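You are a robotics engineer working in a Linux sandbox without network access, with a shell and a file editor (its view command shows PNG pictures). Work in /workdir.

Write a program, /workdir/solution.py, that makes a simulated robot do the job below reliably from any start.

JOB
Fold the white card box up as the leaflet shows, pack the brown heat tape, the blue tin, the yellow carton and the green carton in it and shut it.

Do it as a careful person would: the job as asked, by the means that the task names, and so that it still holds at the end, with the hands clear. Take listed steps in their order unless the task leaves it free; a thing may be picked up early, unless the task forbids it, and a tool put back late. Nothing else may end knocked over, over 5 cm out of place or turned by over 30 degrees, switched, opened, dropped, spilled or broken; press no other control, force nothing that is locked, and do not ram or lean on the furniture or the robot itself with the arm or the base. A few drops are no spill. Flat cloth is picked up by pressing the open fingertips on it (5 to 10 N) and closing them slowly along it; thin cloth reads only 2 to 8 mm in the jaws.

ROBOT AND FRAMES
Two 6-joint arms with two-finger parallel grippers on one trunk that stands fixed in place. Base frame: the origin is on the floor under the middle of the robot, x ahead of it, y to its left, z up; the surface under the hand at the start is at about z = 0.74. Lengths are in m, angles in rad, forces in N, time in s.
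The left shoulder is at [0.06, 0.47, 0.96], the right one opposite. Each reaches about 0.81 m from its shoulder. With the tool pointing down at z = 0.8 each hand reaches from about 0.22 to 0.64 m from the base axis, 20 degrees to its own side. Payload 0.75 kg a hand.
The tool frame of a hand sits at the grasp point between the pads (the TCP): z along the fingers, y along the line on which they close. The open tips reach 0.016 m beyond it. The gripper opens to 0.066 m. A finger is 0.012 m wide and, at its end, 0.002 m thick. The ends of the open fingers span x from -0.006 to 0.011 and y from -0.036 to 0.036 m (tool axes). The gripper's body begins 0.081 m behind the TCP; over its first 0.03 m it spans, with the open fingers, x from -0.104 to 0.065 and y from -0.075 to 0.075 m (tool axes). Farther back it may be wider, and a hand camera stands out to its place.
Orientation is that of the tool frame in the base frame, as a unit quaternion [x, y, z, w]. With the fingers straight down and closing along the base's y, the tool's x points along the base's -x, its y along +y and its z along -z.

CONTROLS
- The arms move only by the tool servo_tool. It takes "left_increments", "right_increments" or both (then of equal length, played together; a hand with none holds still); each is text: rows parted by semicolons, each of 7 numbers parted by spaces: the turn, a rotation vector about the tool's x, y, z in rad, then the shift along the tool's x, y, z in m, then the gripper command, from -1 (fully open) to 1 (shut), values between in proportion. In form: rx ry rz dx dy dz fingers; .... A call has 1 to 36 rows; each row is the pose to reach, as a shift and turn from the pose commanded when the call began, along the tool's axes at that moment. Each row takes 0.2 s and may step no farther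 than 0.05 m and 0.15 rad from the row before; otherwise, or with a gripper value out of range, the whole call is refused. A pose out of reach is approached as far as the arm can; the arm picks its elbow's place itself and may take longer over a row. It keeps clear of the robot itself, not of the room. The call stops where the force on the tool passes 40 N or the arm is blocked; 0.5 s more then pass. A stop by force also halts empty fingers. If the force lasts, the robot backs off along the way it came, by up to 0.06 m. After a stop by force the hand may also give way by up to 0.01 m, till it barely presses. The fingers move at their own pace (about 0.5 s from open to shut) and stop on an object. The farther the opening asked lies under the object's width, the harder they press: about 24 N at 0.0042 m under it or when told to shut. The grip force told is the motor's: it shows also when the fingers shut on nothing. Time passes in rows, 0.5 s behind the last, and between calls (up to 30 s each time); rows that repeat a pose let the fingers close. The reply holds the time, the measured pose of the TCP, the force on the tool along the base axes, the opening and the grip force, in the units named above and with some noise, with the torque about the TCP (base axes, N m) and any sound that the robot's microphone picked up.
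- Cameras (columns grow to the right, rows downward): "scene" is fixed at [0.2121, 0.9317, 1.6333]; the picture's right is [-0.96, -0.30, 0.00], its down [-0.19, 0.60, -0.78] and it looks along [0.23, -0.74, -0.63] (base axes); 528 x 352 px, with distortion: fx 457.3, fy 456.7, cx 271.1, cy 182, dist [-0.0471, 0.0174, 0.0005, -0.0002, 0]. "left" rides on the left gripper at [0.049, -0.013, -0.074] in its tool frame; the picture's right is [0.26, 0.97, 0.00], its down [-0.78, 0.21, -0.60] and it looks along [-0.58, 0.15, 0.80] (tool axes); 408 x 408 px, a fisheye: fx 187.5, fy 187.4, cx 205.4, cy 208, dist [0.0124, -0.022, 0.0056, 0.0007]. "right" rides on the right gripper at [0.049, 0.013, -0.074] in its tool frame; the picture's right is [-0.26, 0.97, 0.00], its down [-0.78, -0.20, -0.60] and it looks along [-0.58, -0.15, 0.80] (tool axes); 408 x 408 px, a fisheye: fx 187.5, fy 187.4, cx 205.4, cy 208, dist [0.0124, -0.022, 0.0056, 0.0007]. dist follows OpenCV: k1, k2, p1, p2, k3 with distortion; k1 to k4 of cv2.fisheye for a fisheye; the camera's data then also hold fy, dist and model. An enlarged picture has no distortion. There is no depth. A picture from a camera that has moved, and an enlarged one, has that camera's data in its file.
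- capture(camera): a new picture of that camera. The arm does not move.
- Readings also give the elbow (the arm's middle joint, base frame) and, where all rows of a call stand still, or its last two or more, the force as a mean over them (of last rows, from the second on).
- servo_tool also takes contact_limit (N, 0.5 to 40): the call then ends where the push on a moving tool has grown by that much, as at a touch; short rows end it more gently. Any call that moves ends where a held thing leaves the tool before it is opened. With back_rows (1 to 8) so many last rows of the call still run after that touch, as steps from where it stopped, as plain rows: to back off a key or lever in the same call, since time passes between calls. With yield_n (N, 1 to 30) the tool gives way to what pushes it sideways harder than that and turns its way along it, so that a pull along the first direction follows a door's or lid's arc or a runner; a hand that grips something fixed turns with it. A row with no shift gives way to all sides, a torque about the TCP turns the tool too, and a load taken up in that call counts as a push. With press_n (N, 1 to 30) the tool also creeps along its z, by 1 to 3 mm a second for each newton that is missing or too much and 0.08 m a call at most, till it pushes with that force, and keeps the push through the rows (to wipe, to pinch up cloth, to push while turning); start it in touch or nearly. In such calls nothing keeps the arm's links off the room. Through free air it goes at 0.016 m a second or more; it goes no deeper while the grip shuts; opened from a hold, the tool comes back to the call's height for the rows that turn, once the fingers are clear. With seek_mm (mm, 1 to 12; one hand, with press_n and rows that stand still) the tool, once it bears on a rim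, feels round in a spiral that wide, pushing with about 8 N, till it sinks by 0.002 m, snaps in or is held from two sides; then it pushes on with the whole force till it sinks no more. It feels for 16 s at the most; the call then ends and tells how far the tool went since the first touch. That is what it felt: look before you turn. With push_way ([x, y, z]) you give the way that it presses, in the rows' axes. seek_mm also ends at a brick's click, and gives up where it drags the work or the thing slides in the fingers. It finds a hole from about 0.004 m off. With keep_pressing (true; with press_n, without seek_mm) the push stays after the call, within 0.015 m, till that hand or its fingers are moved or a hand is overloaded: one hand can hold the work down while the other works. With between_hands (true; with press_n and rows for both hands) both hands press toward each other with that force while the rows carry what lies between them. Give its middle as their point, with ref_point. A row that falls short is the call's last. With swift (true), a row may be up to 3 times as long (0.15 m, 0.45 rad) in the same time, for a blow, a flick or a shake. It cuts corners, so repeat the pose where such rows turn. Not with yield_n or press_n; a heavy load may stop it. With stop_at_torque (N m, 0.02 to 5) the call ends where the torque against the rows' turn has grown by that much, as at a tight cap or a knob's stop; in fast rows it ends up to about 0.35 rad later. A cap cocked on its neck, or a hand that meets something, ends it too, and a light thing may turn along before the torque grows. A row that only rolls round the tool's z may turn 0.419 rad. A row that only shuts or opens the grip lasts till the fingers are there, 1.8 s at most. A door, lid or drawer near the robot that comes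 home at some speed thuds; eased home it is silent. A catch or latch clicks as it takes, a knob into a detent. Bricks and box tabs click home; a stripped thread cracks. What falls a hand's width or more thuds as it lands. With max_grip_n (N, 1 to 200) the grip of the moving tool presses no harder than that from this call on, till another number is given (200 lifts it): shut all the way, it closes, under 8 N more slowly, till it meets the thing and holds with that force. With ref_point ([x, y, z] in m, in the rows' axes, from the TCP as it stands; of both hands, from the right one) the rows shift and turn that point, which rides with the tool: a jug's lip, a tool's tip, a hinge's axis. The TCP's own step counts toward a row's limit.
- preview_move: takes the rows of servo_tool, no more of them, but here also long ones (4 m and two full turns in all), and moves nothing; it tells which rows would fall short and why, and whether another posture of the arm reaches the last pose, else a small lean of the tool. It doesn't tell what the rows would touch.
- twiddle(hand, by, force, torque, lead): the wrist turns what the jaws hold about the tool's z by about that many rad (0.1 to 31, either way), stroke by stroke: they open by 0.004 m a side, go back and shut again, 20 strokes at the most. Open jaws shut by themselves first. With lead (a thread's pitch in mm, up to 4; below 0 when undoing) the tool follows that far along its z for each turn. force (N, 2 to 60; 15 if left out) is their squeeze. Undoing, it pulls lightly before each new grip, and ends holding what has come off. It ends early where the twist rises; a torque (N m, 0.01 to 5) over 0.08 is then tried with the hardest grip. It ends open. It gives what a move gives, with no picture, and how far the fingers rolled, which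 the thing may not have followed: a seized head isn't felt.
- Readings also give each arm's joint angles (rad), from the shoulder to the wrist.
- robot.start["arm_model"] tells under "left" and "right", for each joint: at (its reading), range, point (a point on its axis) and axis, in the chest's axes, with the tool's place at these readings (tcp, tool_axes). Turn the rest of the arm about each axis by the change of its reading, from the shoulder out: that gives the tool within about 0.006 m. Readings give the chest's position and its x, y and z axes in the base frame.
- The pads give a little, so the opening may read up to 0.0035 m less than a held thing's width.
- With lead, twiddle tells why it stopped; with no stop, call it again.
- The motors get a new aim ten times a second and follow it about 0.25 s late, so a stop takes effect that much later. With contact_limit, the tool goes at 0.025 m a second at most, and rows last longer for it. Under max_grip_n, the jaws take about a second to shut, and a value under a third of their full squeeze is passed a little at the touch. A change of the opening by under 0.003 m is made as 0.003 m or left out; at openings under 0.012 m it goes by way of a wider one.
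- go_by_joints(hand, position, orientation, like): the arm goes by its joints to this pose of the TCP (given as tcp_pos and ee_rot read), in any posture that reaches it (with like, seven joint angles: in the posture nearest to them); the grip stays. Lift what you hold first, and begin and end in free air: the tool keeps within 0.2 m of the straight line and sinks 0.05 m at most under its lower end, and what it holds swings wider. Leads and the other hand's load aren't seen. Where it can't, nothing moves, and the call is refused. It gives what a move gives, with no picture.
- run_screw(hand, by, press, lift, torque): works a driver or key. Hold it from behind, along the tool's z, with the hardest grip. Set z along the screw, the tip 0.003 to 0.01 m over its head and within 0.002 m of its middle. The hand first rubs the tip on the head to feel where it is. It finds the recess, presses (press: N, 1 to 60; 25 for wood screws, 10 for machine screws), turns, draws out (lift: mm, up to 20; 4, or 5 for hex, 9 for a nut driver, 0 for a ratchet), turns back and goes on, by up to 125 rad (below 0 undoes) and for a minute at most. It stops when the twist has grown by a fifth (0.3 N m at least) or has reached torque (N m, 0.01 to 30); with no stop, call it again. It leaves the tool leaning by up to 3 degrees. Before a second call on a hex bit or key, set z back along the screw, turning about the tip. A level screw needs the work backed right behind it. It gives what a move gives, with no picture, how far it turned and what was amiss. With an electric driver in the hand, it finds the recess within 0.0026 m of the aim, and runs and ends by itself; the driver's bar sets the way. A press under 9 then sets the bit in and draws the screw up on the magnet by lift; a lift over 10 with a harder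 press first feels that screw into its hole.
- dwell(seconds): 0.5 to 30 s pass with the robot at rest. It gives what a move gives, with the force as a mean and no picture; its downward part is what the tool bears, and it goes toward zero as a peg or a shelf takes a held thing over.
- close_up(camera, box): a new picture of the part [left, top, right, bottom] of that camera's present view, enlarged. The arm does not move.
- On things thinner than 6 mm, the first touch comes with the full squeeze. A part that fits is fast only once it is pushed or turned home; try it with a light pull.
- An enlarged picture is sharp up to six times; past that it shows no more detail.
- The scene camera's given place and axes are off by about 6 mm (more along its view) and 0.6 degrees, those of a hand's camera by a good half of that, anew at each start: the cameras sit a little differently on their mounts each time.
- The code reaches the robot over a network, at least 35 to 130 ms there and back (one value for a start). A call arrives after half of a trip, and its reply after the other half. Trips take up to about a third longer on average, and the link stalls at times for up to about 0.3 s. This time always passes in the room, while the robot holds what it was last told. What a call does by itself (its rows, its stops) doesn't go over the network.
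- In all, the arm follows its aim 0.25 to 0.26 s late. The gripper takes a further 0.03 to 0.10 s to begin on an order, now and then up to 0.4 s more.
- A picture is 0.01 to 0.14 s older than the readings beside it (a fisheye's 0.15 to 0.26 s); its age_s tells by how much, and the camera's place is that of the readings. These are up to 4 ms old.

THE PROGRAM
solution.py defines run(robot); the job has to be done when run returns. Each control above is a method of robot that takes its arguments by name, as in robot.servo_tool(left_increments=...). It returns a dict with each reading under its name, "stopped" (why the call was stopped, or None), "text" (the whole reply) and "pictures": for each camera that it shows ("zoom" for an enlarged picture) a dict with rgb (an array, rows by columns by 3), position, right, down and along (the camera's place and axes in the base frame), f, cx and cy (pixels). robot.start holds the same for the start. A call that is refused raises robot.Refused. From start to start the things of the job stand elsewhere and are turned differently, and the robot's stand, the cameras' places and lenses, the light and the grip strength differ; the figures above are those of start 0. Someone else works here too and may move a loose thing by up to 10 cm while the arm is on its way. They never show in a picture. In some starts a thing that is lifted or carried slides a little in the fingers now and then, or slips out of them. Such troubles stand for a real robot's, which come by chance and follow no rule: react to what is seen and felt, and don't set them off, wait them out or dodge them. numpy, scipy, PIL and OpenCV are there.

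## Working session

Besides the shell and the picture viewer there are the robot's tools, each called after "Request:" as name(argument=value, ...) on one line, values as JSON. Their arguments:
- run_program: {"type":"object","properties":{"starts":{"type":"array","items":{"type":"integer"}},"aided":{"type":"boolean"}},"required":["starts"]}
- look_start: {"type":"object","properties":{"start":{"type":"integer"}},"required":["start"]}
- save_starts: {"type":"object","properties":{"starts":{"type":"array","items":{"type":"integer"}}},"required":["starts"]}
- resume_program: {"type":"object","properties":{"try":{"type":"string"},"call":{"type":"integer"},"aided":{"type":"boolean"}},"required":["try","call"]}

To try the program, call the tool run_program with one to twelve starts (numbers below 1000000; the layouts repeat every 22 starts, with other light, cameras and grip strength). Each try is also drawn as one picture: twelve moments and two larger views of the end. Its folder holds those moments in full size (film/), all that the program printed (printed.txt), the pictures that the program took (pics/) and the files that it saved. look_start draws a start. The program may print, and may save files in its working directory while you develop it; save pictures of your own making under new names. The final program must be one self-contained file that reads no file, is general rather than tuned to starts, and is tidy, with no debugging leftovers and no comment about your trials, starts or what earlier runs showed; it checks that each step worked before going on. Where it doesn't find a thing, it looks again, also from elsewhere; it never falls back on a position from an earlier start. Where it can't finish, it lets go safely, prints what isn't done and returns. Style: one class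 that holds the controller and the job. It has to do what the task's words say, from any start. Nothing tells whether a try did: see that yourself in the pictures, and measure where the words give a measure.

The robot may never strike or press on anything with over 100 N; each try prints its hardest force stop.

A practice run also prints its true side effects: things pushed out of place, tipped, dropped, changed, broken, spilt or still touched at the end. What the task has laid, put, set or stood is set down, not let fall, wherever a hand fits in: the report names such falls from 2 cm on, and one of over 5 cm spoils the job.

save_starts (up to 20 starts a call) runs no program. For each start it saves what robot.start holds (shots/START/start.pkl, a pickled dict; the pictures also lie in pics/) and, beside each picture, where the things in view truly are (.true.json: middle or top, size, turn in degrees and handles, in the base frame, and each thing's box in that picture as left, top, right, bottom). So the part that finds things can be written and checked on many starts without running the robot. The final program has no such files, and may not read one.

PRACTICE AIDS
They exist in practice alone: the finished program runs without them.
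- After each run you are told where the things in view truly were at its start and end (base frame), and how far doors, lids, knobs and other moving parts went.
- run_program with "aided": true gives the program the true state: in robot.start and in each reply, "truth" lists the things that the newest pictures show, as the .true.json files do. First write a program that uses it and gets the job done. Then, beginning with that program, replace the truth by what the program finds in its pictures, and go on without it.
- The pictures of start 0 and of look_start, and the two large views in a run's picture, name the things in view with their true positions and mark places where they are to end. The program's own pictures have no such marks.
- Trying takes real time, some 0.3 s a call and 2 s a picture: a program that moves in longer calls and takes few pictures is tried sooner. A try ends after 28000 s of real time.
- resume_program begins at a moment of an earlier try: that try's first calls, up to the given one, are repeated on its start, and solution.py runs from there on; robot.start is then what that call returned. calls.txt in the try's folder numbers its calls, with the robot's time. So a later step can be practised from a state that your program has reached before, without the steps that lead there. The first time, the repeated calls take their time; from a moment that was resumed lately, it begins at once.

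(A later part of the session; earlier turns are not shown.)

```bash
cd /workdir; cp solution.py tmp/solution_v2.py; rm -rf tmp/src_ctx17a; cp -r src tmp/src_ctx17a
```

```text
(no output)
```

Request:
run_program(starts=[73,74,75,76,77,78,79,80,81,82,83,84], aided=false)

```text
start 73: the program ran to its end; ended at 1100 s after 532 calls; force stops 0; side effects: none; picture: runs/093_start73/film.png
truly, at the start (base frame, m): white card box middle [0.401, 0.051, 0.741], turned 175.0 degrees; brown heat tape middle [0.572, 0.182, 0.748], turned -19.0 degrees; white card box inside top [0.401, 0.05, 0.743], turned 175.0 degrees; blue tin middle [0.584, 0.082, 0.748], turned -91.0 degrees; yellow carton middle [0.565, -0.011, 0.748], turned -175.0 degrees; green carton middle [0.591, -0.101, 0.748], turned 74.0 degrees; folded pink t-shirt middle [0.451, 0.394, 0.771], turned -89.0 degrees; folded grey t-shirt middle [0.448, 0.398, 0.75], turned -91.0 degrees; white card box inner wall middle [0.413, 0.186, 0.741], turned to 0.0 degrees (shut 90.0, open 0.0); white card box wall top middle [0.411, 0.164, 0.741], turned to 0.0 degrees (shut 90.0, open 0.0); white card box front wall middle [0.409, 0.142, 0.741], turned to -0.0 degrees (shut 90.0, open 0.0); white card box left front ear middle [0.509, 0.134, 0.741], turned to 0.0 degrees (shut 90.0, open 0.0); white card box right lid wing middle [0.295, -0.119, 0.741], turned to 0.0 degrees (shut 90.0, open 0.0); white card box lid middle [0.386, -0.124, 0.741], turned to 0.0 degrees (shut 90.0, open 0.0); white card box right front ear middle [0.309, 0.151, 0.741], turned to 0.0 degrees (shut 90.0, open 0.0); white card box back wall middle [0.393, -0.039, 0.741], turned to -0.0 degrees (shut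 90.0, open 0.0)
truly, at the end (base frame, m): white card box middle [0.385, 0.074, 0.741], turned 175.0 degrees; white card box inside top [0.385, 0.072, 0.743], turned 175.0 degrees; blue tin middle [0.42, 0.103, 0.751], turned -150.0 degrees; yellow carton middle [0.351, 0.048, 0.751], turned -95.0 degrees; green carton middle [0.418, 0.043, 0.751], turned 84.0 degrees; brass thumb nut middle [0.325, -0.313, 0.773], turned -90.0 degrees; folded pink t-shirt middle [0.451, 0.394, 0.771], turned -89.0 degrees; folded grey t-shirt middle [0.448, 0.398, 0.75], turned -91.0 degrees; foam ring middle [0.367, -0.435, 0.768], turned -90.0 degrees; foam ring middle [0.443, -0.435, 0.768], turned -90.0 degrees; large vacuum sealer middle [0.353, -0.435, 0.758], turned -90.0 degrees; large sealer lid middle [0.456, -0.435, 0.752], turned to 180.0 degrees (shut 0.0, open 180.0); new heater bar middle [0.553, -0.435, 0.746], turned -90.0 degrees; brass thumb nut middle [0.325, -0.557, 0.773], turned -90.0 degrees; new rubber strip middle [0.598, -0.435, 0.747], turned -90.0 degrees; white card box wall top middle [0.392, 0.142, 0.78], turned to 87.1 degrees (shut 90.0, open 0.0)
truly, parts that move: white card box inner wall turns from 90 (shut) to 0 (open) degrees: 0 at the start, 0 to 108.2 on the way, 91.8 at the end; white card box wall top turns from 90 (shut) to 0 (open) degrees: 0 at the start, 0 to 97.5 on the way, 87.1 at the end; white card box front wall turns from 90 (shut) to 0 (open) degrees: -0 at the start, -0.1 to 90.7 on the way, 89.2 at the end; white card box left front ear turns from 90 (shut) to 0 (open) degrees: 0 at the start, -29.4 to 169.9 on the way, 89.5 at the end; white card box right lid wing turns from 90 (shut) to 0 (open) degrees: 0 at the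 start, 0 to 172 on the way, 90 at the end; white card box lid turns from 90 (shut) to 0 (open) degrees: 0 at the start, -0.2 to 93.2 on the way, 93.2 at the end; white card box right front ear turns from 90 (shut) to 0 (open) degrees: 0 at the start, -28.7 to 164.1 on the way, 89.5 at the end; white card box back wall turns from 90 (shut) to 0 (open) degrees: -0 at the start, -0.7 to 90.7 on the way, 86.7 at the end
The box is folded, packed and shut.

start 74: the program ran to its end; ended at 1377 s after 679 calls; force stops 1, the hardest at 40 N; side effects: none; picture: runs/093_start74/film.png
truly, at the start (base frame, m): white card box middle [0.435, 0.117, 0.741], turned 156.0 degrees; brown heat tape middle [0.598, 0.202, 0.748], turned -114.0 degrees; white card box inside top [0.435, 0.116, 0.743], turned 156.0 degrees; blue tin middle [0.609, 0.037, 0.748], turned 74.0 degrees; yellow carton middle [0.551, -0.046, 0.748], turned -96.0 degrees; green carton middle [0.657, -0.188, 0.748], turned -66.0 degrees; white card box right side middle [0.343, 0.159, 0.741], turned to 0.0 degrees (shut 90.0, open 0.0); brass thumb nut middle [0.325, -0.557, 0.773], turned -90.0 degrees; white card box right back ear middle [0.307, 0.076, 0.741], turned to 0.0 degrees (shut 90.0, open 0.0); white card box right front ear middle [0.381, 0.242, 0.741], turned to 0.0 degrees (shut 90.0, open 0.0); white card box back wall middle [0.398, 0.035, 0.741], turned to -0.0 degrees (shut 90.0, open 0.0); white card box right lid wing middle [0.279, -0.008, 0.741], turned to 0.0 degrees (shut 90.0, open 0.0); white card box front wall middle [0.473, 0.2, 0.741], turned to -0.0 degrees (shut 90.0, open 0.0); white card box wall top middle [0.482, 0.221, 0.741], turned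 to 0.0 degrees (shut 90.0, open 0.0); white card box lid middle [0.363, -0.043, 0.741], turned to 0.0 degrees (shut 90.0, open 0.0); white card box inner wall middle [0.491, 0.241, 0.741], turned to 0.0 degrees (shut 90.0, open 0.0)
truly, at the end (base frame, m): white card box middle [0.384, 0.067, 0.741], turned 174.0 degrees; white card box inside top [0.384, 0.066, 0.743], turned 174.0 degrees; blue tin middle [0.419, 0.091, 0.751], turned 15.0 degrees; yellow carton middle [0.352, 0.038, 0.751], turned -96.0 degrees; green carton middle [0.412, 0.03, 0.751], turned -95.0 degrees; brass thumb nut middle [0.325, -0.313, 0.773], turned -90.0 degrees; folded pink t-shirt middle [0.451, 0.394, 0.771], turned -89.0 degrees; folded grey t-shirt middle [0.448, 0.397, 0.75], turned -91.0 degrees; foam ring middle [0.367, -0.435, 0.768], turned -90.0 degrees; foam ring middle [0.443, -0.435, 0.768], turned -90.0 degrees; large vacuum sealer middle [0.353, -0.435, 0.758], turned -90.0 degrees; large sealer lid middle [0.456, -0.435, 0.752], turned to 180.0 degrees (shut 0.0, open 180.0); new heater bar middle [0.553, -0.435, 0.746], turned -90.0 degrees; brass thumb nut middle [0.325, -0.557, 0.773], turned -90.0 degrees; new rubber strip middle [0.598, -0.435, 0.747], turned -90.0 degrees; white card box wall top middle [0.391, 0.135, 0.78], turned to 87.8 degrees (shut 90.0, open 0.0)
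truly, parts that move: white card box right side turns from 90 (shut) to 0 (open) degrees: 0 at the start, 0 to 145.5 on the way, 88.7 at the end; white card box right back ear turns from 90 (shut) to 0 (open) degrees: 0 at the start, -26.8 to 160.7 on the way, 89.2 at the end; white card box right front ear turns from 90 (shut) to 0 (open) degrees: 0 at the start, -26.8 to 166.8 on the way, 89.5 at the end; white card box back wall turns from 90 (shut) to 0 (open) degrees: -0 at the start, -0.3 to 90.9 on the way, 86.7 at the end; white card box right lid wing turns from 90 (shut) to 0 (open) degrees: 0 at the start, 0 to 172 on the way, 90 at the end; white card box front wall turns from 90 (shut) to 0 (open) degrees: -0 at the start, -0.2 to 90.8 on the way, 89.2 at the end; white card box wall top turns from 90 (shut) to 0 (open) degrees: 0 at the start, -2.1 to 97.9 on the way, 87.8 at the end; white card box lid turns from 90 (shut) to 0 (open) degrees: 0 at the start, -0.4 to 93.8 on the way, 93.8 at the end
folding the front ear+: stopped in row 18 (left hand): the force on the tool passed its limit at 40 N (the readings are from after the stop); the commanded pose is now the measured one
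The box is folded, packed and shut.

start 75: the program ran to its end; ended at 1192 s after 552 calls; force stops 0; side effects: none; picture: runs/093_start75/film.png
truly, at the start (base frame, m): white card box middle [0.397, 0.115, 0.741], turned -169.0 degrees; brown heat tape middle [0.556, 0.151, 0.748], turned -104.0 degrees; white card box inside top [0.397, 0.114, 0.743], turned -169.0 degrees; blue tin middle [0.597, 0.069, 0.748], turned -127.0 degrees; yellow carton middle [0.598, -0.036, 0.748], turned -75.0 degrees; green carton middle [0.618, -0.167, 0.748], turned -11.0 degrees; white card box lid flap middle [0.446, -0.137, 0.741], turned to 0.0 degrees (shut 90.0, open 0.0); white card box right lid wing middle [0.342, -0.077, 0.741], turned to 0.0 degrees (shut 90.0, open 0.0); white card box lid middle [0.43, -0.058, 0.741], turned to 0.0 degrees (shut 90.0, open 0.0); white card box front wall middle [0.38, 0.204, 0.741], turned to -0.0 degrees (shut 90.0, open 0.0); white card box wall top middle [0.375, 0.226, 0.741], turned to 0.0 degrees (shut 90.0, open 0.0); brass thumb nut middle [0.325, -0.313, 0.773], turned -90.0 degrees; white card box inner wall middle [0.371, 0.248, 0.741], turned to 0.0 degrees (shut 90.0, open 0.0); white card box right front ear middle [0.281, 0.186, 0.741], turned to 0.0 degrees (shut 90.0, open 0.0); white card box left front ear middle [0.478, 0.224, 0.741], turned to 0.0 degrees (shut 90.0, open 0.0); white card box right side middle [0.298, 0.096, 0.741], turned to 0.0 degrees (shut 90.0, open 0.0)
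truly, at the end (base frame, m): white card box middle [0.381, 0.066, 0.741], turned 175.0 degrees; white card box inside top [0.381, 0.064, 0.743], turned 175.0 degrees; blue tin middle [0.414, 0.093, 0.751], turned 174.0 degrees; yellow carton middle [0.345, 0.038, 0.751], turned -95.0 degrees; green carton middle [0.412, 0.031, 0.751], turned 85.0 degrees; brass thumb nut middle [0.325, -0.313, 0.773], turned -90.0 degrees; folded pink t-shirt middle [0.451, 0.394, 0.771], turned -89.0 degrees; folded grey t-shirt middle [0.448, 0.397, 0.75], turned -91.0 degrees; foam ring middle [0.367, -0.435, 0.768], turned -90.0 degrees; foam ring middle [0.443, -0.435, 0.768], turned -90.0 degrees; large vacuum sealer middle [0.353, -0.435, 0.758], turned -90.0 degrees; large sealer lid middle [0.456, -0.435, 0.752], turned to 180.0 degrees (shut 0.0, open 180.0); new heater bar middle [0.553, -0.435, 0.746], turned -90.0 degrees; brass thumb nut middle [0.325, -0.557, 0.773], turned -90.0 degrees; new rubber strip middle [0.598, -0.435, 0.747], turned -90.0 degrees; white card box wall top middle [0.387, 0.134, 0.78], turned to 89.2 degrees (shut 90.0, open 0.0)
truly, parts that move: white card box lid flap turns from 90 (shut) to 0 (open) degrees: 0 at the start, 0 to 132.4 on the way, 86.5 at the end; white card box right lid wing turns from 90 (shut) to 0 (open) degrees: 0 at the start, 0 to 172 on the way, 89.6 at the end; white card box lid turns from 90 (shut) to 0 (open) degrees: 0 at the start, -0.1 to 92.5 on the way, 92.5 at the end; white card box front wall turns from 90 (shut) to 0 (open) degrees: -0 at the start, -0.1 to 90.8 on the way, 89.2 at the end; white card box wall top turns from 90 (shut) to 0 (open) degrees: 0 at the start, 0 to 97.6 on the way, 89.2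 at the end; white card box inner wall turns from 90 (shut) to 0 (open) degrees: 0 at the start, 0 to 109.5 on the way, 89.8 at the end; white card box right front ear turns from 90 (shut) to 0 (open) degrees: 0 at the start, -38.6 to 167.4 on the way, 89.5 at the end; white card box left front ear turns from 90 (shut) to 0 (open) degrees: 0 at the start, -28.2 to 168.6 on the way, 89.5 at the end
The box is folded, packed and shut.

start 76: the program ran to its end; ended at 1284 s after 614 calls; force stops 0; side effects: none; picture: runs/093_start76/film.png
truly, at the start (base frame, m): white card box middle [0.394, 0.066, 0.741], turned 160.0 degrees; brown heat tape middle [0.608, 0.216, 0.748], turned -92.0 degrees; white card box inside top [0.393, 0.064, 0.743], turned 160.0 degrees; blue tin middle [0.611, 0.055, 0.748], turned -40.0 degrees; yellow carton middle [0.581, -0.036, 0.748], turned -8.0 degrees; green carton middle [0.598, -0.166, 0.748], turned 141.0 degrees; white card box left lid wing middle [0.417, -0.134, 0.741], turned to 0.0 degrees (shut 90.0, open 0.0); white card box lid middle [0.332, -0.1, 0.741], turned to 0.0 degrees (shut 90.0, open 0.0); white card box lid flap middle [0.304, -0.175, 0.741], turned to 0.0 degrees (shut 90.0, open 0.0); white card box left back ear middle [0.457, -0.054, 0.741], turned to 0.0 degrees (shut 90.0, open 0.0); brass thumb nut middle [0.325, -0.313, 0.773], turned -90.0 degrees; white card box back wall middle [0.362, -0.019, 0.741], turned to -0.0 degrees (shut 90.0, open 0.0); white card box right lid wing middle [0.246, -0.07, 0.741], turned to 0.0 degrees (shut 90.0, open 0.0); white card box right front ear middle [0.332, 0.187, 0.741], turned to 0.0 degrees (shut 90.0, open 0.0); white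 card box inner wall middle [0.441, 0.192, 0.741], turned to 0.0 degrees (shut 90.0, open 0.0); white card box wall top middle [0.434, 0.172, 0.741], turned to 0.0 degrees (shut 90.0, open 0.0)
truly, at the end (base frame, m): white card box middle [0.378, 0.074, 0.741], turned 176.0 degrees; white card box inside top [0.378, 0.073, 0.743], turned 176.0 degrees; blue tin middle [0.41, 0.101, 0.751], turned -99.0 degrees; yellow carton middle [0.346, 0.048, 0.751], turned 86.0 degrees; green carton middle [0.408, 0.043, 0.751], turned -93.0 degrees; brass thumb nut middle [0.325, -0.313, 0.773], turned -90.0 degrees; folded pink t-shirt middle [0.451, 0.394, 0.771], turned -89.0 degrees; folded grey t-shirt middle [0.448, 0.397, 0.75], turned -91.0 degrees; foam ring middle [0.367, -0.435, 0.768], turned -90.0 degrees; foam ring middle [0.443, -0.435, 0.768], turned -90.0 degrees; large vacuum sealer middle [0.353, -0.435, 0.758], turned -90.0 degrees; large sealer lid middle [0.456, -0.435, 0.752], turned to 180.0 degrees (shut 0.0, open 180.0); new heater bar middle [0.553, -0.435, 0.746], turned -90.0 degrees; brass thumb nut middle [0.325, -0.557, 0.773], turned -90.0 degrees; new rubber strip middle [0.598, -0.435, 0.747], turned -90.0 degrees; white card box wall top middle [0.384, 0.143, 0.78], turned to 87.3 degrees (shut 90.0, open 0.0)
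truly, parts that move: white card box left lid wing turns from 90 (shut) to 0 (open) degrees: 0 at the start, 0 to 172 on the way, 94.6 at the end; white card box lid turns from 90 (shut) to 0 (open) degrees: 0 at the start, -0.2 to 93 on the way, 93 at the end; white card box lid flap turns from 90 (shut) to 0 (open) degrees: 0 at the start, 0 to 129.2 on the way, 86.1 at the end; white card box left back ear turns from 90 (shut) to 0 (open) degrees: 0 at the start, -37.2 to 164.7 on the way, 89.2 at the end; white card box back wall turns from 90 (shut) to 0 (open) degrees: -0 at the start, -0.3 to 90.8 on the way, 86.6 at the end; white card box right lid wing turns from 90 (shut) to 0 (open) degrees: 0 at the start, 0 to 172 on the way, 89.7 at the end; white card box right front ear turns from 90 (shut) to 0 (open) degrees: 0 at the start, -51.9 to 163.4 on the way, 89.5 at the end; white card box inner wall turns from 90 (shut) to 0 (open) degrees: 0 at the start, 0 to 110.8 on the way, 91.6 at the end
The box is folded, packed and shut.

start 77: the program ran to its end; ended at 1131 s after 524 calls; force stops 0; side effects: none; picture: runs/093_start77/film.png
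truly, at the start (base frame, m): white card box middle [0.39, 0.095, 0.741], turned 164.0 degrees; brown heat tape middle [0.578, 0.181, 0.748], turned 165.0 degrees; white card box inside top [0.389, 0.093, 0.743], turned 164.0 degrees; blue tin middle [0.586, 0.074, 0.748], turned -9.0 degrees; yellow carton middle [0.542, -0.022, 0.748], turned 124.0 degrees; green carton middle [0.523, -0.118, 0.748], turned -119.0 degrees; white card box lid middle [0.342, -0.075, 0.741], turned to -0.0 degrees (shut 90.0, open 0.0); white card box back wall middle [0.365, 0.008, 0.741], turned to -0.0 degrees (shut 90.0, open 0.0); white card box right lid wing middle [0.254, -0.053, 0.741], turned to 0.0 degrees (shut 90.0, open 0.0); white card box lid flap middle [0.32, -0.153, 0.741], turned to 0.0 degrees (shut 90.0, open 0.0); white card box left lid wing middle [0.429, -0.102, 0.741], turned to 0.0 degrees (shut 90.0, open 0.0); white card box right back ear middle [0.269, 0.035, 0.741], turned to 0.0 degrees (shut 90.0, open 0.0); white card box left back ear middle [0.462, -0.019, 0.741], turned to 0.0 degrees (shut 90.0, open 0.0); white card box right front ear middle [0.318, 0.21, 0.741], turned to 0.0 degrees (shut 90.0, open 0.0); white card box wall top middle [0.42, 0.204, 0.741], turned to 0.0 degrees (shut 90.0, open 0.0); white card box inner wall middle [0.426, 0.225, 0.741], turned to 0.0 degrees (shut 90.0, open 0.0)
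truly, at the end (base frame, m): white card box middle [0.38, 0.073, 0.741], turned 176.0 degrees; white card box inside top [0.38, 0.071, 0.743], turned 176.0 degrees; blue tin middle [0.413, 0.098, 0.751], turned -67.0 degrees; yellow carton middle [0.346, 0.045, 0.751], turned 86.0 degrees; green carton middle [0.409, 0.042, 0.751], turned -93.0 degrees; brass thumb nut middle [0.325, -0.313, 0.773], turned -90.0 degrees; folded pink t-shirt middle [0.451, 0.394, 0.771], turned -89.0 degrees; folded grey t-shirt middle [0.448, 0.397, 0.75], turned -91.0 degrees; foam ring middle [0.367, -0.435, 0.768], turned -90.0 degrees; foam ring middle [0.443, -0.435, 0.768], turned -90.0 degrees; large vacuum sealer middle [0.353, -0.435, 0.758], turned -90.0 degrees; large sealer lid middle [0.456, -0.435, 0.752], turned to 180.0 degrees (shut 0.0, open 180.0); new heater bar middle [0.553, -0.435, 0.746], turned -90.0 degrees; new rubber strip middle [0.598, -0.435, 0.747], turned -90.0 degrees; white card box wall top middle [0.385, 0.142, 0.78], turned to 87.3 degrees (shut 90.0, open 0.0); white card box front wall middle [0.386, 0.145, 0.761], turned to 89.2 degrees (shut 90.0, open 0.0)
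truly, parts that move: white card box lid turns from 90 (shut) to 0 (open) degrees: -0 at the start, -0.2 to 93.1 on the way, 93.1 at the end; white card box back wall turns from 90 (shut) to 0 (open) degrees: -0 at the start, -0.3 to 91.3 on the way, 86.7 at the end; white card box right lid wing turns from 90 (shut) to 0 (open) degrees: 0 at the start, 0 to 172 on the way, 89.9 at the end; white card box lid flap turns from 90 (shut) to 0 (open) degrees: 0 at the start, 0 to 130.7 on the way, 86 at the end; white card box left lid wing turns from 90 (shut) to 0 (open) degrees: 0 at the start, 0 to 172 on the way, 95.4 at the end; white card box right back ear turns from 90 (shut) to 0 (open) degrees: 0 at the start, -63.1 to 163.6 on the way, 89.7 at the end; white card box left back ear turns from 90 (shut) to 0 (open) degrees: 0 at the start, -32.4 to 166.1 on the way, 89.3 at the end; white card box right front ear turns from 90 (shut) to 0 (open) degrees: 0 at the start, -63.1 to 168.3 on the way, 89.5 at the end
The box is folded, packed and shut.

start 78: the program ran to its end; ended at 1174 s after 565 calls; force stops 0; side effects: none; picture: runs/093_start78/film.png
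truly, at the start (base frame, m): white card box middle [0.415, 0.065, 0.741], turned -174.0 degrees; brown heat tape middle [0.593, 0.211, 0.748], turned -105.0 degrees; white card box inside top [0.415, 0.063, 0.743], turned -174.0 degrees; blue tin middle [0.602, 0.139, 0.748], turned -97.0 degrees; yellow carton middle [0.584, 0.072, 0.748], turned -9.0 degrees; green carton middle [0.594, -0.055, 0.748], turned -77.0 degrees; white card box inner wall middle [0.402, 0.199, 0.741], turned to 0.0 degrees (shut 90.0, open 0.0); white card box wall top middle [0.404, 0.177, 0.741], turned to 0.0 degrees (shut 90.0, open 0.0); white card box front wall middle [0.406, 0.155, 0.741], turned to -0.0 degrees (shut 90.0, open 0.0); white card box right front ear middle [0.306, 0.146, 0.741], turned to 0.0 degrees (shut 90.0, open 0.0); white card box left front ear middle [0.506, 0.166, 0.741], turned to 0.0 degrees (shut 90.0, open 0.0); white card box right side middle [0.315, 0.054, 0.741], turned to 0.0 degrees (shut 90.0, open 0.0); folded pink t-shirt middle [0.501, 0.394, 0.771], turned -89.0 degrees; white card box left side middle [0.515, 0.075, 0.741], turned to 0.0 degrees (shut 90.0, open 0.0); folded grey t-shirt middle [0.498, 0.397, 0.75], turned -91.0 degrees; white card box right back ear middle [0.324, -0.035, 0.741], turned to 0.0 degrees (shut 90.0, open 0.0)
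truly, at the end (base frame, m): white card box middle [0.383, 0.077, 0.741], turned 175.0 degrees; white card box inside top [0.383, 0.075, 0.743], turned 175.0 degrees; blue tin middle [0.417, 0.104, 0.751], turned -140.0 degrees; yellow carton middle [0.352, 0.049, 0.751], turned -95.0 degrees; green carton middle [0.414, 0.046, 0.751], turned -95.0 degrees; brass thumb nut middle [0.375, -0.313, 0.773], turned -90.0 degrees; foam ring middle [0.417, -0.435, 0.768], turned -90.0 degrees; folded pink t-shirt middle [0.501, 0.394, 0.771], turned -89.0 degrees; large vacuum sealer middle [0.403, -0.435, 0.758], turned -90.0 degrees; folded grey t-shirt middle [0.498, 0.397, 0.75], turned -91.0 degrees; foam ring middle [0.493, -0.435, 0.768], turned -90.0 degrees; large sealer lid middle [0.506, -0.435, 0.752], turned to 180.0 degrees (shut 0.0, open 180.0); white card box wall top middle [0.389, 0.145, 0.78], turned to 87.7 degrees (shut 90.0, open 0.0); new heater bar middle [0.603, -0.435, 0.746], turned -90.0 degrees; white card box front wall middle [0.389, 0.149, 0.761], turned to 89.2 degrees (shut 90.0, open 0.0); white card box inner wall middle [0.388, 0.141, 0.761], turned to 91.2 degrees (shut 90.0, open 0.0)
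truly, parts that move: white card box inner wall turns from 90 (shut) to 0 (open) degrees: 0 at the start, 0 to 109.3 on the way, 91.2 at the end; white card box wall top turns from 90 (shut) to 0 (open) degrees: 0 at the start, 0 to 97.6 on the way, 87.7 at the end; white card box front wall turns from 90 (shut) to 0 (open) degrees: -0 at the start, -0.2 to 90.8 on the way, 89.2 at the end; white card box right front ear turns from 90 (shut) to 0 (open) degrees: 0 at the start, -43.5 to 164.1 on the way, 89.5 at the end; white card box left front ear turns from 90 (shut) to 0 (open) degrees: 0 at the start, -44.6 to 168.8 on the way, 89.5 at the end; white card box right side turns from 90 (shut) to 0 (open) degrees: 0 at the start, 0 to 150.2 on the way, 88.7 at the end; white card box left side turns from 90 (shut) to 0 (open) degrees: 0 at the start, 0 to 150.8 on the way, 88.9 at the end; white card box right back ear turns from 90 (shut) to 0 (open) degrees: 0 at the start, -43.5 to 165.6 on the way, 89.5 at the end
The box is folded, packed and shut.

start 79: the program ran to its end; ended at 1146 s after 547 calls; force stops 0; side effects: none; picture: runs/093_start79/film.png
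truly, at the start (base frame, m): white card box middle [0.352, 0.128, 0.741], turned 172.0 degrees; brown heat tape middle [0.521, 0.224, 0.748], turned 13.0 degrees; white card box inside top [0.352, 0.126, 0.743], turned 172.0 degrees; blue tin middle [0.553, 0.105, 0.748], turned -129.0 degrees; yellow carton middle [0.51, -0.017, 0.748], turned 174.0 degrees; green carton middle [0.525, -0.091, 0.748], turned -91.0 degrees; folded pink t-shirt middle [0.401, 0.394, 0.771], turned -89.0 degrees; folded grey t-shirt middle [0.398, 0.397, 0.75], turned -91.0 degrees; white card box inner wall middle [0.371, 0.262, 0.741], turned to 0.0 degrees (shut 90.0, open 0.0); white card box wall top middle [0.368, 0.24, 0.741], turned to 0.0 degrees (shut 90.0, open 0.0); white card box left front ear middle [0.464, 0.205, 0.741], turned to 0.0 degrees (shut 90.0, open 0.0); white card box front wall middle [0.365, 0.218, 0.741], turned to -0.0 degrees (shut 90.0, open 0.0); white card box lid middle [0.328, -0.047, 0.741], turned to 0.0 degrees (shut 90.0, open 0.0); white card box right lid wing middle [0.238, -0.037, 0.741], turned to 0.0 degrees (shut 90.0, open 0.0); white card box lid flap middle [0.318, -0.127, 0.741], turned to 0.0 degrees (shut 90.0, open 0.0); white card box back wall middle [0.34, 0.038, 0.741], turned to -0.0 degrees (shut 90.0, open 0.0)
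truly, at the end (base frame, m): white card box middle [0.383, 0.074, 0.741], turned 176.0 degrees; white card box inside top [0.383, 0.073, 0.743], turned 176.0 degrees; blue tin middle [0.417, 0.102, 0.751], turned -150.0 degrees; yellow carton middle [0.349, 0.049, 0.751], turned 85.0 degrees; green carton middle [0.407, 0.04, 0.751], turned -94.0 degrees; folded pink t-shirt middle [0.401, 0.394, 0.771], turned -89.0 degrees; folded grey t-shirt middle [0.398, 0.397, 0.75], turned -91.0 degrees; brass thumb nut middle [0.275, -0.313, 0.773], turned -90.0 degrees; foam ring middle [0.393, -0.435, 0.768], turned -90.0 degrees; foam ring middle [0.317, -0.435, 0.768], turned -90.0 degrees; large sealer lid middle [0.406, -0.435, 0.752], turned to 180.0 degrees (shut 0.0, open 180.0); large vacuum sealer middle [0.303, -0.435, 0.758], turned -90.0 degrees; new heater bar middle [0.503, -0.435, 0.746], turned -90.0 degrees; new rubber strip middle [0.548, -0.435, 0.747], turned -90.0 degrees; white card box wall top middle [0.388, 0.143, 0.78], turned to 87.0 degrees (shut 90.0, open 0.0); white card box front wall middle [0.388, 0.146, 0.761], turned to 89.2 degrees (shut 90.0, open 0.0)
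truly, parts that move: white card box inner wall turns from 90 (shut) to 0 (open) degrees: 0 at the start, 0 to 111.3 on the way, 92 at the end; white card box wall top turns from 90 (shut) to 0 (open) degrees: 0 at the start, 0 to 97.7 on the way, 87 at the end; white card box left front ear turns from 90 (shut) to 0 (open) degrees: 0 at the start, -28 to 169 on the way, 89.5 at the end; white card box front wall turns from 90 (shut) to 0 (open) degrees: -0 at the start, -0.2 to 90.8 on the way, 89.2 at the end; white card box lid turns from 90 (shut) to 0 (open) degrees: 0 at the start, -0.3 to 93.3 on the way, 93.3 at the end; white card box right lid wing turns from 90 (shut) to 0 (open) degrees: 0 at the start, 0 to 172 on the way, 90.8 at the end; white card box lid flap turns from 90 (shut) to 0 (open) degrees: 0 at the start, 0 to 129 on the way, 85.8 at the end; white card box back wall turns from 90 (shut) to 0 (open) degrees: -0 at the start, -0.4 to 90.7 on the way, 86.7 at the end
The box is folded, packed and shut.

start 80: the program ran to its end; ended at 1177 s after 568 calls; force stops 0; side effects: none; picture: runs/093_start80/film.png
truly, at the start (base frame, m): white card box middle [0.32, 0.108, 0.741], turned 172.0 degrees; brown heat tape middle [0.491, 0.253, 0.748], turned 155.0 degrees; white card box inside top [0.32, 0.106, 0.743], turned 172.0 degrees; blue tin middle [0.564, 0.161, 0.748], turned 60.0 degrees; yellow carton middle [0.554, 0.002, 0.748], turned -92.0 degrees; green carton middle [0.494, -0.068, 0.748], turned -92.0 degrees; white card box left lid wing middle [0.386, -0.082, 0.741], turned to 0.0 degrees (shut 90.0, open 0.0); white card box lid middle [0.296, -0.067, 0.741], turned to -0.0 degrees (shut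 90.0, open 0.0); white card box back wall middle [0.308, 0.018, 0.741], turned to -0.0 degrees (shut 90.0, open 0.0); white card box left back ear middle [0.407, 0.005, 0.741], turned to 0.0 degrees (shut 90.0, open 0.0); white card box lid flap middle [0.285, -0.147, 0.741], turned to 0.0 degrees (shut 90.0, open 0.0); folded pink t-shirt middle [0.401, 0.444, 0.771], turned -89.0 degrees; white card box right lid wing middle [0.205, -0.057, 0.741], turned to 0.0 degrees (shut 90.0, open 0.0); white card box left side middle [0.42, 0.094, 0.741], turned to 0.0 degrees (shut 90.0, open 0.0); white card box right back ear middle [0.208, 0.032, 0.741], turned to 0.0 degrees (shut 90.0, open 0.0); folded grey t-shirt middle [0.398, 0.447, 0.75], turned -91.0 degrees
truly, at the end (base frame, m): white card box middle [0.385, 0.07, 0.741], turned 174.0 degrees; white card box inside top [0.385, 0.068, 0.743], turned 174.0 degrees; yellow carton middle [0.351, 0.043, 0.751], turned -97.0 degrees; green carton middle [0.412, 0.035, 0.751], turned -96.0 degrees; folded pink t-shirt middle [0.401, 0.444, 0.771], turned -89.0 degrees; foam ring middle [0.393, -0.385, 0.768], turned -90.0 degrees; folded grey t-shirt middle [0.398, 0.447, 0.75], turned -91.0 degrees; foam ring middle [0.317, -0.385, 0.768], turned -90.0 degrees; large sealer lid middle [0.406, -0.385, 0.752], turned to 180.0 degrees (shut 0.0, open 180.0); large vacuum sealer middle [0.303, -0.385, 0.758], turned -90.0 degrees; brass thumb nut middle [0.275, -0.263, 0.773], turned -90.0 degrees; new heater bar middle [0.503, -0.385, 0.746], turned -90.0 degrees; new rubber strip middle [0.548, -0.385, 0.747], turned -90.0 degrees; brass thumb nut middle [0.275, -0.507, 0.773], turned -90.0 degrees; white card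 box wall top middle [0.392, 0.138, 0.78], turned to 90.1 degrees (shut 90.0, open 0.0); white card box front wall middle [0.392, 0.142, 0.761], turned to 89.2 degrees (shut 90.0, open 0.0)
truly, parts that move: white card box left lid wing turns from 90 (shut) to 0 (open) degrees: 0 at the start, 0 to 172 on the way, 95.4 at the end; white card box lid turns from 90 (shut) to 0 (open) degrees: -0 at the start, -0.3 to 93.6 on the way, 93.6 at the end; white card box back wall turns from 90 (shut) to 0 (open) degrees: -0 at the start, -0.3 to 90.7 on the way, 86.7 at the end; white card box left back ear turns from 90 (shut) to 0 (open) degrees: 0 at the start, -28.4 to 163.6 on the way, 89.2 at the end; white card box lid flap turns from 90 (shut) to 0 (open) degrees: 0 at the start, 0 to 130.8 on the way, 85.6 at the end; white card box right lid wing turns from 90 (shut) to 0 (open) degrees: 0 at the start, 0 to 170.1 on the way, 90.1 at the end; white card box left side turns from 90 (shut) to 0 (open) degrees: 0 at the start, 0 to 146.6 on the way, 89 at the end; white card box right back ear turns from 90 (shut) to 0 (open) degrees: 0 at the start, -55.8 to 163.8 on the way, 89.3 at the end
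The box is folded, packed and shut.

start 81: the program ran to its end; ended at 1134 s after 516 calls; force stops 0; side effects: none; picture: runs/093_start81/film.png
truly, at the start (base frame, m): white card box middle [0.371, 0.103, 0.741], turned 162.0 degrees; brown heat tape middle [0.555, 0.273, 0.748], turned -93.0 degrees; white card box inside top [0.371, 0.101, 0.743], turned 162.0 degrees; blue tin middle [0.602, 0.161, 0.748], turned 115.0 degrees; yellow carton middle [0.576, 0.048, 0.748], turned -33.0 degrees; green carton middle [0.516, -0.056, 0.748], turned 12.0 degrees; white card box lid middle [0.317, -0.065, 0.741], turned to -0.0 degrees (shut 90.0, open 0.0); white card box left lid wing middle [0.403, -0.095, 0.741], turned to 0.0 degrees (shut 90.0, open 0.0); white card box lid flap middle [0.292, -0.142, 0.741], turned to 0.0 degrees (shut 90.0, open 0.0); white card box back wall middle [0.343, 0.017, 0.741], turned to -0.0 degrees (shut 90.0, open 0.0); brass thumb nut middle [0.325, -0.263, 0.773], turned -90.0 degrees; white card box inner wall middle [0.413, 0.232, 0.741], turned to 0.0 degrees (shut 90.0, open 0.0); white card box wall top middle [0.406, 0.211, 0.741], turned to 0.0 degrees (shut 90.0, open 0.0); white card box right lid wing middle [0.23, -0.039, 0.741], turned to 0.0 degrees (shut 90.0, open 0.0); white card box left back ear middle [0.439, -0.013, 0.741], turned to 0.0 degrees (shut 90.0, open 0.0); white card box front wall middle [0.399, 0.19, 0.741], turned to -0.0 degrees (shut 90.0, open 0.0)
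truly, at the end (base frame, m): white card box middle [0.386, 0.071, 0.741], turned 176.0 degrees; white card box inside top [0.386, 0.069, 0.743], turned 176.0 degrees; yellow carton middle [0.352, 0.044, 0.751], turned -95.0 degrees; green carton middle [0.415, 0.034, 0.751], turned 85.0 degrees; foam ring middle [0.367, -0.385, 0.768], turned -90.0 degrees; brass thumb nut middle [0.325, -0.263, 0.773], turned -90.0 degrees; folded pink t-shirt middle [0.451, 0.444, 0.771], turned -89.0 degrees; foam ring middle [0.443, -0.385, 0.768], turned -90.0 degrees; large vacuum sealer middle [0.353, -0.385, 0.758], turned -90.0 degrees; folded grey t-shirt middle [0.448, 0.447, 0.75], turned -91.0 degrees; large sealer lid middle [0.456, -0.385, 0.752], turned to 180.0 degrees (shut 0.0, open 180.0); new heater bar middle [0.553, -0.385, 0.746], turned -90.0 degrees; new rubber strip middle [0.598, -0.385, 0.747], turned -90.0 degrees; white card box wall top middle [0.392, 0.139, 0.78], turned to 86.3 degrees (shut 90.0, open 0.0); white card box front wall middle [0.392, 0.142, 0.761], turned to 89.2 degrees (shut 90.0, open 0.0); white card box inner wall middle [0.391, 0.135, 0.761], turned to 92.6 degrees (shut 90.0, open 0.0)
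truly, parts that move: white card box lid turns from 90 (shut) to 0 (open) degrees: -0 at the start, -0.2 to 93.3 on the way, 93.3 at the end; white card box left lid wing turns from 90 (shut) to 0 (open) degrees: 0 at the start, 0 to 172 on the way, 97.1 at the end; white card box lid flap turns from 90 (shut) to 0 (open) degrees: 0 at the start, 0 to 135.2 on the way, 85.9 at the end; white card box back wall turns from 90 (shut) to 0 (open) degrees: -0 at the start, -0.3 to 90.8 on the way, 86.7 at the end; white card box inner wall turns from 90 (shut) to 0 (open) degrees: 0 at the start, 0 to 109 on the way, 92.6 at the end; white card box wall top turns from 90 (shut) to 0 (open) degrees: 0 at the start, 0 to 97.4 on the way, 86.3 at the end; white card box right lid wing turns from 90 (shut) to 0 (open) degrees: 0 at the start, 0 to 172 on the way, 90.9 at the end; white card box left back ear turns from 90 (shut) to 0 (open) degrees: 0 at the start, -40.5 to 163 on the way, 89.2 at the end
The box is folded, packed and shut.

start 82: the program ran to its end; ended at 1199 s after 560 calls; force stops 0; side effects: none; picture: runs/093_start82/film.png
truly, at the start (base frame, m): white card box middle [0.417, 0.006, 0.741], turned 173.0 degrees; brown heat tape middle [0.547, 0.214, 0.748], turned 53.0 degrees; white card box inside top [0.417, 0.004, 0.743], turned 173.0 degrees; blue tin middle [0.606, 0.084, 0.748], turned 15.0 degrees; yellow carton middle [0.585, -0.102, 0.748], turned 39.0 degrees; green carton middle [0.579, -0.197, 0.748], turned 28.0 degrees; white card box right front ear middle [0.329, 0.109, 0.741], turned to 0.0 degrees (shut 90.0, open 0.0); white card box wall top middle [0.431, 0.118, 0.741], turned to 0.0 degrees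 (shut 90.0, open 0.0); white card box front wall middle [0.428, 0.096, 0.741], turned to -0.0 degrees (shut 90.0, open 0.0); white card box inner wall middle [0.434, 0.14, 0.741], turned to 0.0 degrees (shut 90.0, open 0.0); white card box right back ear middle [0.306, -0.071, 0.741], turned to 0.0 degrees (shut 90.0, open 0.0); white card box right lid wing middle [0.304, -0.16, 0.741], turned to 0.0 degrees (shut 90.0, open 0.0); white card box right side middle [0.317, 0.018, 0.741], turned to 0.0 degrees (shut 90.0, open 0.0); white card box back wall middle [0.406, -0.085, 0.741], turned to -0.0 degrees (shut 90.0, open 0.0); white card box lid middle [0.395, -0.169, 0.741], turned to 0.0 degrees (shut 90.0, open 0.0); white card box lid flap middle [0.385, -0.25, 0.741], turned to 0.0 degrees (shut 90.0, open 0.0)
truly, at the end (base frame, m): white card box middle [0.388, 0.067, 0.741], turned 175.0 degrees; white card box inside top [0.388, 0.065, 0.743], turned 175.0 degrees; blue tin middle [0.422, 0.093, 0.751], turned -24.0 degrees; yellow carton middle [0.355, 0.039, 0.751], turned 85.0 degrees; green carton middle [0.417, 0.034, 0.751], turned 86.0 degrees; brass thumb nut middle [0.325, -0.313, 0.773], turned -90.0 degrees; folded pink t-shirt middle [0.451, 0.394, 0.771], turned -89.0 degrees; folded grey t-shirt middle [0.448, 0.397, 0.75], turned -91.0 degrees; foam ring middle [0.367, -0.435, 0.768], turned -90.0 degrees; foam ring middle [0.443, -0.435, 0.768], turned -90.0 degrees; large vacuum sealer middle [0.353, -0.435, 0.758], turned -90.0 degrees; large sealer lid middle [0.456, -0.435, 0.752], turned to 180.0 degrees (shut 0.0, open 180.0); new heater bar middle [0.553, -0.435, 0.746], turned -90.0 degrees; new rubber strip middle [0.598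, -0.435, 0.747], turned -90.0 degrees; white card box wall top middle [0.395, 0.135, 0.78], turned to 89.8 degrees (shut 90.0, open 0.0); white card box front wall middle [0.395, 0.138, 0.761], turned to 89.2 degrees (shut 90.0, open 0.0)
truly, parts that move: white card box right front ear turns from 90 (shut) to 0 (open) degrees: 0 at the start, -62.1 to 165.2 on the way, 89.5 at the end; white card box wall top turns from 90 (shut) to 0 (open) degrees: 0 at the start, 0 to 98.5 on the way, 89.8 at the end; white card box front wall turns from 90 (shut) to 0 (open) degrees: -0 at the start, -0.1 to 90.7 on the way, 89.2 at the end; white card box inner wall turns from 90 (shut) to 0 (open) degrees: 0 at the start, -0.1 to 109.4 on the way, 89.1 at the end; white card box right back ear turns from 90 (shut) to 0 (open) degrees: 0 at the start, -62 to 162.9 on the way, 89.3 at the end; white card box right lid wing turns from 90 (shut) to 0 (open) degrees: 0 at the start, 0 to 172 on the way, 90.5 at the end; white card box right side turns from 90 (shut) to 0 (open) degrees: 0 at the start, 0 to 155.4 on the way, 91.6 at the end; white card box back wall turns from 90 (shut) to 0 (open) degrees: -0 at the start, -0.3 to 90.8 on the way, 86.6 at the end
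The box is folded, packed and shut.

start 83: the program ran to its end; ended at 1135 s after 539 calls; force stops 0; side effects: none; picture: runs/093_start83/film.png
truly, at the start (base frame, m): white card box middle [0.327, 0.089, 0.741], turned 143.0 degrees; brown heat tape middle [0.541, 0.21, 0.748], turned -47.0 degrees; white card box inside top [0.326, 0.087, 0.743], turned 143.0 degrees; blue tin middle [0.561, 0.11, 0.748], turned -15.0 degrees; yellow carton middle [0.554, 0.027, 0.748], turned -128.0 degrees; green carton middle [0.501, -0.15, 0.748], turned -54.0 degrees; white card box inner wall middle [0.409, 0.196, 0.741], turned to 0.0 degrees (shut 90.0, open 0.0); white card box wall top middle [0.396, 0.179, 0.741], turned to -0.0 degrees (shut 90.0, open 0.0); folded pink t-shirt middle [0.401, 0.394, 0.771], turned -89.0 degrees; white card box front wall middle [0.382, 0.161, 0.741], turned to -0.0 degrees (shut 90.0, open 0.0); white card box right front ear middle [0.303, 0.223, 0.741], turned to 0.0 degrees (shut 90.0, open 0.0); folded grey t-shirt middle [0.398, 0.397, 0.75], turned -91.0 degrees; white card box left front ear middle [0.463, 0.101, 0.741], turned to -0.0 degrees (shut 90.0, open 0.0); white card box left lid wing middle [0.291, -0.109, 0.741], turned to 0.0 degrees (shut 90.0, open 0.0); white card box right side middle [0.247, 0.15, 0.741], turned to 0.0 degrees (shut 90.0, open 0.0); white card box left back ear middle [0.352, -0.044, 0.741], turned to 0.0 degrees (shut 90.0, open 0.0)
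truly, at the end (base frame, m): white card box middle [0.38, 0.079, 0.741], turned 175.0 degrees; white card box inside top [0.38, 0.078, 0.743], turned 175.0 degrees; yellow carton middle [0.345, 0.052, 0.751], turned -95.0 degrees; green carton middle [0.407, 0.046, 0.751], turned -94.0 degrees; folded pink t-shirt middle [0.401, 0.394, 0.771], turned -89.0 degrees; folded grey t-shirt middle [0.398, 0.397, 0.75], turned -91.0 degrees; brass thumb nut middle [0.275, -0.313, 0.773], turned -90.0 degrees; foam ring middle [0.393, -0.435, 0.768], turned -90.0 degrees; foam ring middle [0.317, -0.435, 0.768], turned -90.0 degrees; large sealer lid middle [0.406, -0.435, 0.752], turned to 180.0 degrees (shut 0.0, open 180.0); large vacuum sealer middle [0.303, -0.435, 0.758], turned -90.0 degrees; new heater bar middle [0.503, -0.435, 0.746], turned -90.0 degrees; new rubber strip middle [0.548, -0.435, 0.747], turned -90.0 degrees; white card box wall top middle [0.386, 0.148, 0.78], turned to 87.7 degrees (shut 90.0, open 0.0); white card box front wall middle [0.386, 0.151, 0.761], turned to 89.2 degrees (shut 90.0, open 0.0); white card box inner wall middle [0.385, 0.144, 0.761], turned to 91.2 degrees (shut 90.0, open 0.0)
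truly, parts that move: white card box inner wall turns from 90 (shut) to 0 (open) degrees: 0 at the start, 0 to 110 on the way, 91.2 at the end; white card box wall top turns from 90 (shut) to 0 (open) degrees: -0 at the start, -0 to 97.8 on the way, 87.7 at the end; white card box front wall turns from 90 (shut) to 0 (open) degrees: -0 at the start, -0.2 to 90.7 on the way, 89.2 at the end; white card box right front ear turns from 90 (shut) to 0 (open) degrees: 0 at the start, -60.3 to 161.6 on the way, 89.5 at the end; white card box left front ear turns from 90 (shut) to 0 (open) degrees: -0 at the start, -31.6 to 167.4 on the way, 89.5 at the end; white card box left lid wing turns from 90 (shut) to 0 (open) degrees: 0 at the start, -0.2 to 172 on the way, 95 at the end; white card box right side turns from 90 (shut) to 0 (open) degrees: 0 at the start, 0 to 154.9 on the way, 90 at the end; white card box left back ear turns from 90 (shut) to 0 (open) degrees: 0 at the start, -31.6 to 164.7 on the way, 89.7 at the end
The box is folded, packed and shut.

start 84: the program ran to its end; ended at 1151 s after 543 calls; force stops 0; side effects: none; picture: runs/093_start84/film.png
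truly, at the start (base frame, m): white card box middle [0.318, 0.023, 0.741], turned -174.0 degrees; brown heat tape middle [0.543, 0.113, 0.748], turned 85.0 degrees; white card box inside top [0.318, 0.021, 0.743], turned -174.0 degrees; blue tin middle [0.547, -0.08, 0.748], turned -9.0 degrees; yellow carton middle [0.498, 0.007, 0.748], turned 21.0 degrees; green carton middle [0.493, -0.179, 0.748], turned 95.0 degrees; white card box lid middle [0.337, -0.152, 0.741], turned to 0.0 degrees (shut 90.0, open 0.0); white card box left lid wing middle [0.428, -0.145, 0.741], turned to 0.0 degrees (shut 90.0, open 0.0); white card box left front ear middle [0.408, 0.125, 0.741], turned to 0.0 degrees (shut 90.0, open 0.0); white card box lid flap middle [0.346, -0.233, 0.741], turned to 0.0 degrees (shut 90.0, open 0.0); white card box inner wall middle [0.304, 0.157, 0.741], turned to 0.0 degrees (shut 90.0, open 0.0); white card box wall top middle [0.306, 0.135, 0.741], turned to 0.0 degrees (shut 90.0, open 0.0); white card box front wall middle [0.308, 0.113, 0.741], turned to -0.0 degrees (shut 90.0, open 0.0); white card box back wall middle [0.328, -0.067, 0.741], turned to -0.0 degrees (shut 90.0, open 0.0); white card box left back ear middle [0.428, -0.056, 0.741], turned to 0.0 degrees (shut 90.0, open 0.0); white card box right lid wing middle [0.247, -0.165, 0.741], turned to 0.0 degrees (shut 90.0, open 0.0)
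truly, at the end (base frame, m): white card box middle [0.384, 0.075, 0.741], turned 175.0 degrees; white card box inside top [0.384, 0.073, 0.743], turned 175.0 degrees; blue tin middle [0.418, 0.102, 0.751], turned -3.0 degrees; yellow carton middle [0.35, 0.047, 0.751], turned 86.0 degrees; green carton middle [0.413, 0.042, 0.751], turned 86.0 degrees; folded pink t-shirt middle [0.351, 0.394, 0.771], turned -89.0 degrees; folded grey t-shirt middle [0.348, 0.397, 0.75], turned -91.0 degrees; foam ring middle [0.343, -0.435, 0.768], turned -90.0 degrees; large sealer lid middle [0.356, -0.435, 0.752], turned to 180.0 degrees (shut 0.0, open 180.0); new heater bar middle [0.453, -0.435, 0.746], turned -90.0 degrees; brass thumb nut middle [0.225, -0.313, 0.773], turned -90.0 degrees; foam ring middle [0.267, -0.435, 0.768], turned -90.0 degrees; new rubber strip middle [0.498, -0.435, 0.747], turned -90.0 degrees; large vacuum sealer middle [0.253, -0.435, 0.758], turned -90.0 degrees; white card box wall top middle [0.39, 0.143, 0.78], turned to 87.6 degrees (shut 90.0, open 0.0); leaflet middle [0.637, -0.465, 0.873], turned -90.0 degrees
truly, parts that move: white card box lid turns from 90 (shut) to 0 (open) degrees: 0 at the start, -0.2 to 93.2 on the way, 93.2 at the end; white card box left lid wing turns from 90 (shut) to 0 (open) degrees: 0 at the start, 0 to 172 on the way, 95.7 at the end; white card box left front ear turns from 90 (shut) to 0 (open) degrees: 0 at the start, -27.9 to 171.6 on the way, 89.5 at the end; white card box lid flap turns from 90 (shut) to 0 (open) degrees: 0 at the start, 0 to 123.3 on the way, 85.9 at the end; white card box inner wall turns from 90 (shut) to 0 (open) degrees: 0 at the start, 0 to 111.5 on the way, 91.3 at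 the end; white card box wall top turns from 90 (shut) to 0 (open) degrees: 0 at the start, 0 to 97.6 on the way, 87.6 at the end; white card box front wall turns from 90 (shut) to 0 (open) degrees: -0 at the start, -0.2 to 90.8 on the way, 89.2 at the end; white card box back wall turns from 90 (shut) to 0 (open) degrees: -0 at the start, -0.4 to 91.1 on the way, 86.7 at the end
The box is folded, packed and shut.
```

```bash
cd /workdir; cat dev/ends.py; python3 dev/ends.py 093; ls -la tmp/m.png; cat runs/093_start*/printed.txt
```

```text
"""ends.py RUN: for each start the last picture before shutting (contents) and the last picture (shut box)"""
import sys,glob,cv2,numpy as np
ims=[]
for d in sorted(glob.glob('/workdir/runs/%s_*'%sys.argv[1]),key=lambda d:int(d.split('start')[1])):
    files=sorted(f for f in glob.glob(d+'/pics/*.png') if '/000_' not in f)
    pair=[cv2.resize(cv2.imread(f)[20:290,40:330],None,fx=1,fy=1) for f in (files[-4],files[-1])]
    im=np.hstack(pair); cv2.putText(im,d.split('start')[1],(5,22),0,.8,(0,255,255),2); ims.append(im)
while len(ims)%3: ims.append(0*ims[0])
cv2.imwrite('/workdir/tmp/m.png',np.vstack([np.hstack(ims[i:i+3]) for i in range(0,len(ims),3)]))
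-rw-r--r-- 1 agent agent 2954902 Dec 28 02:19 tmp/m.png
The box is folded, packed and shut.
folding the front ear+: stopped in row 18 (left hand): the force on the tool passed its limit at 40 N (the readings are from after the stop); the commanded pose is now the measured one
The box is folded, packed and shut.
The box is folded, packed and shut.
The box is folded, packed and shut.
The box is folded, packed and shut.
The box is folded, packed and shut.
The box is folded, packed and shut.
The box is folded, packed and shut.
The box is folded, packed and shut.
The box is folded, packed and shut.
The box is folded, packed and shut.
The box is folded, packed and shut.
```

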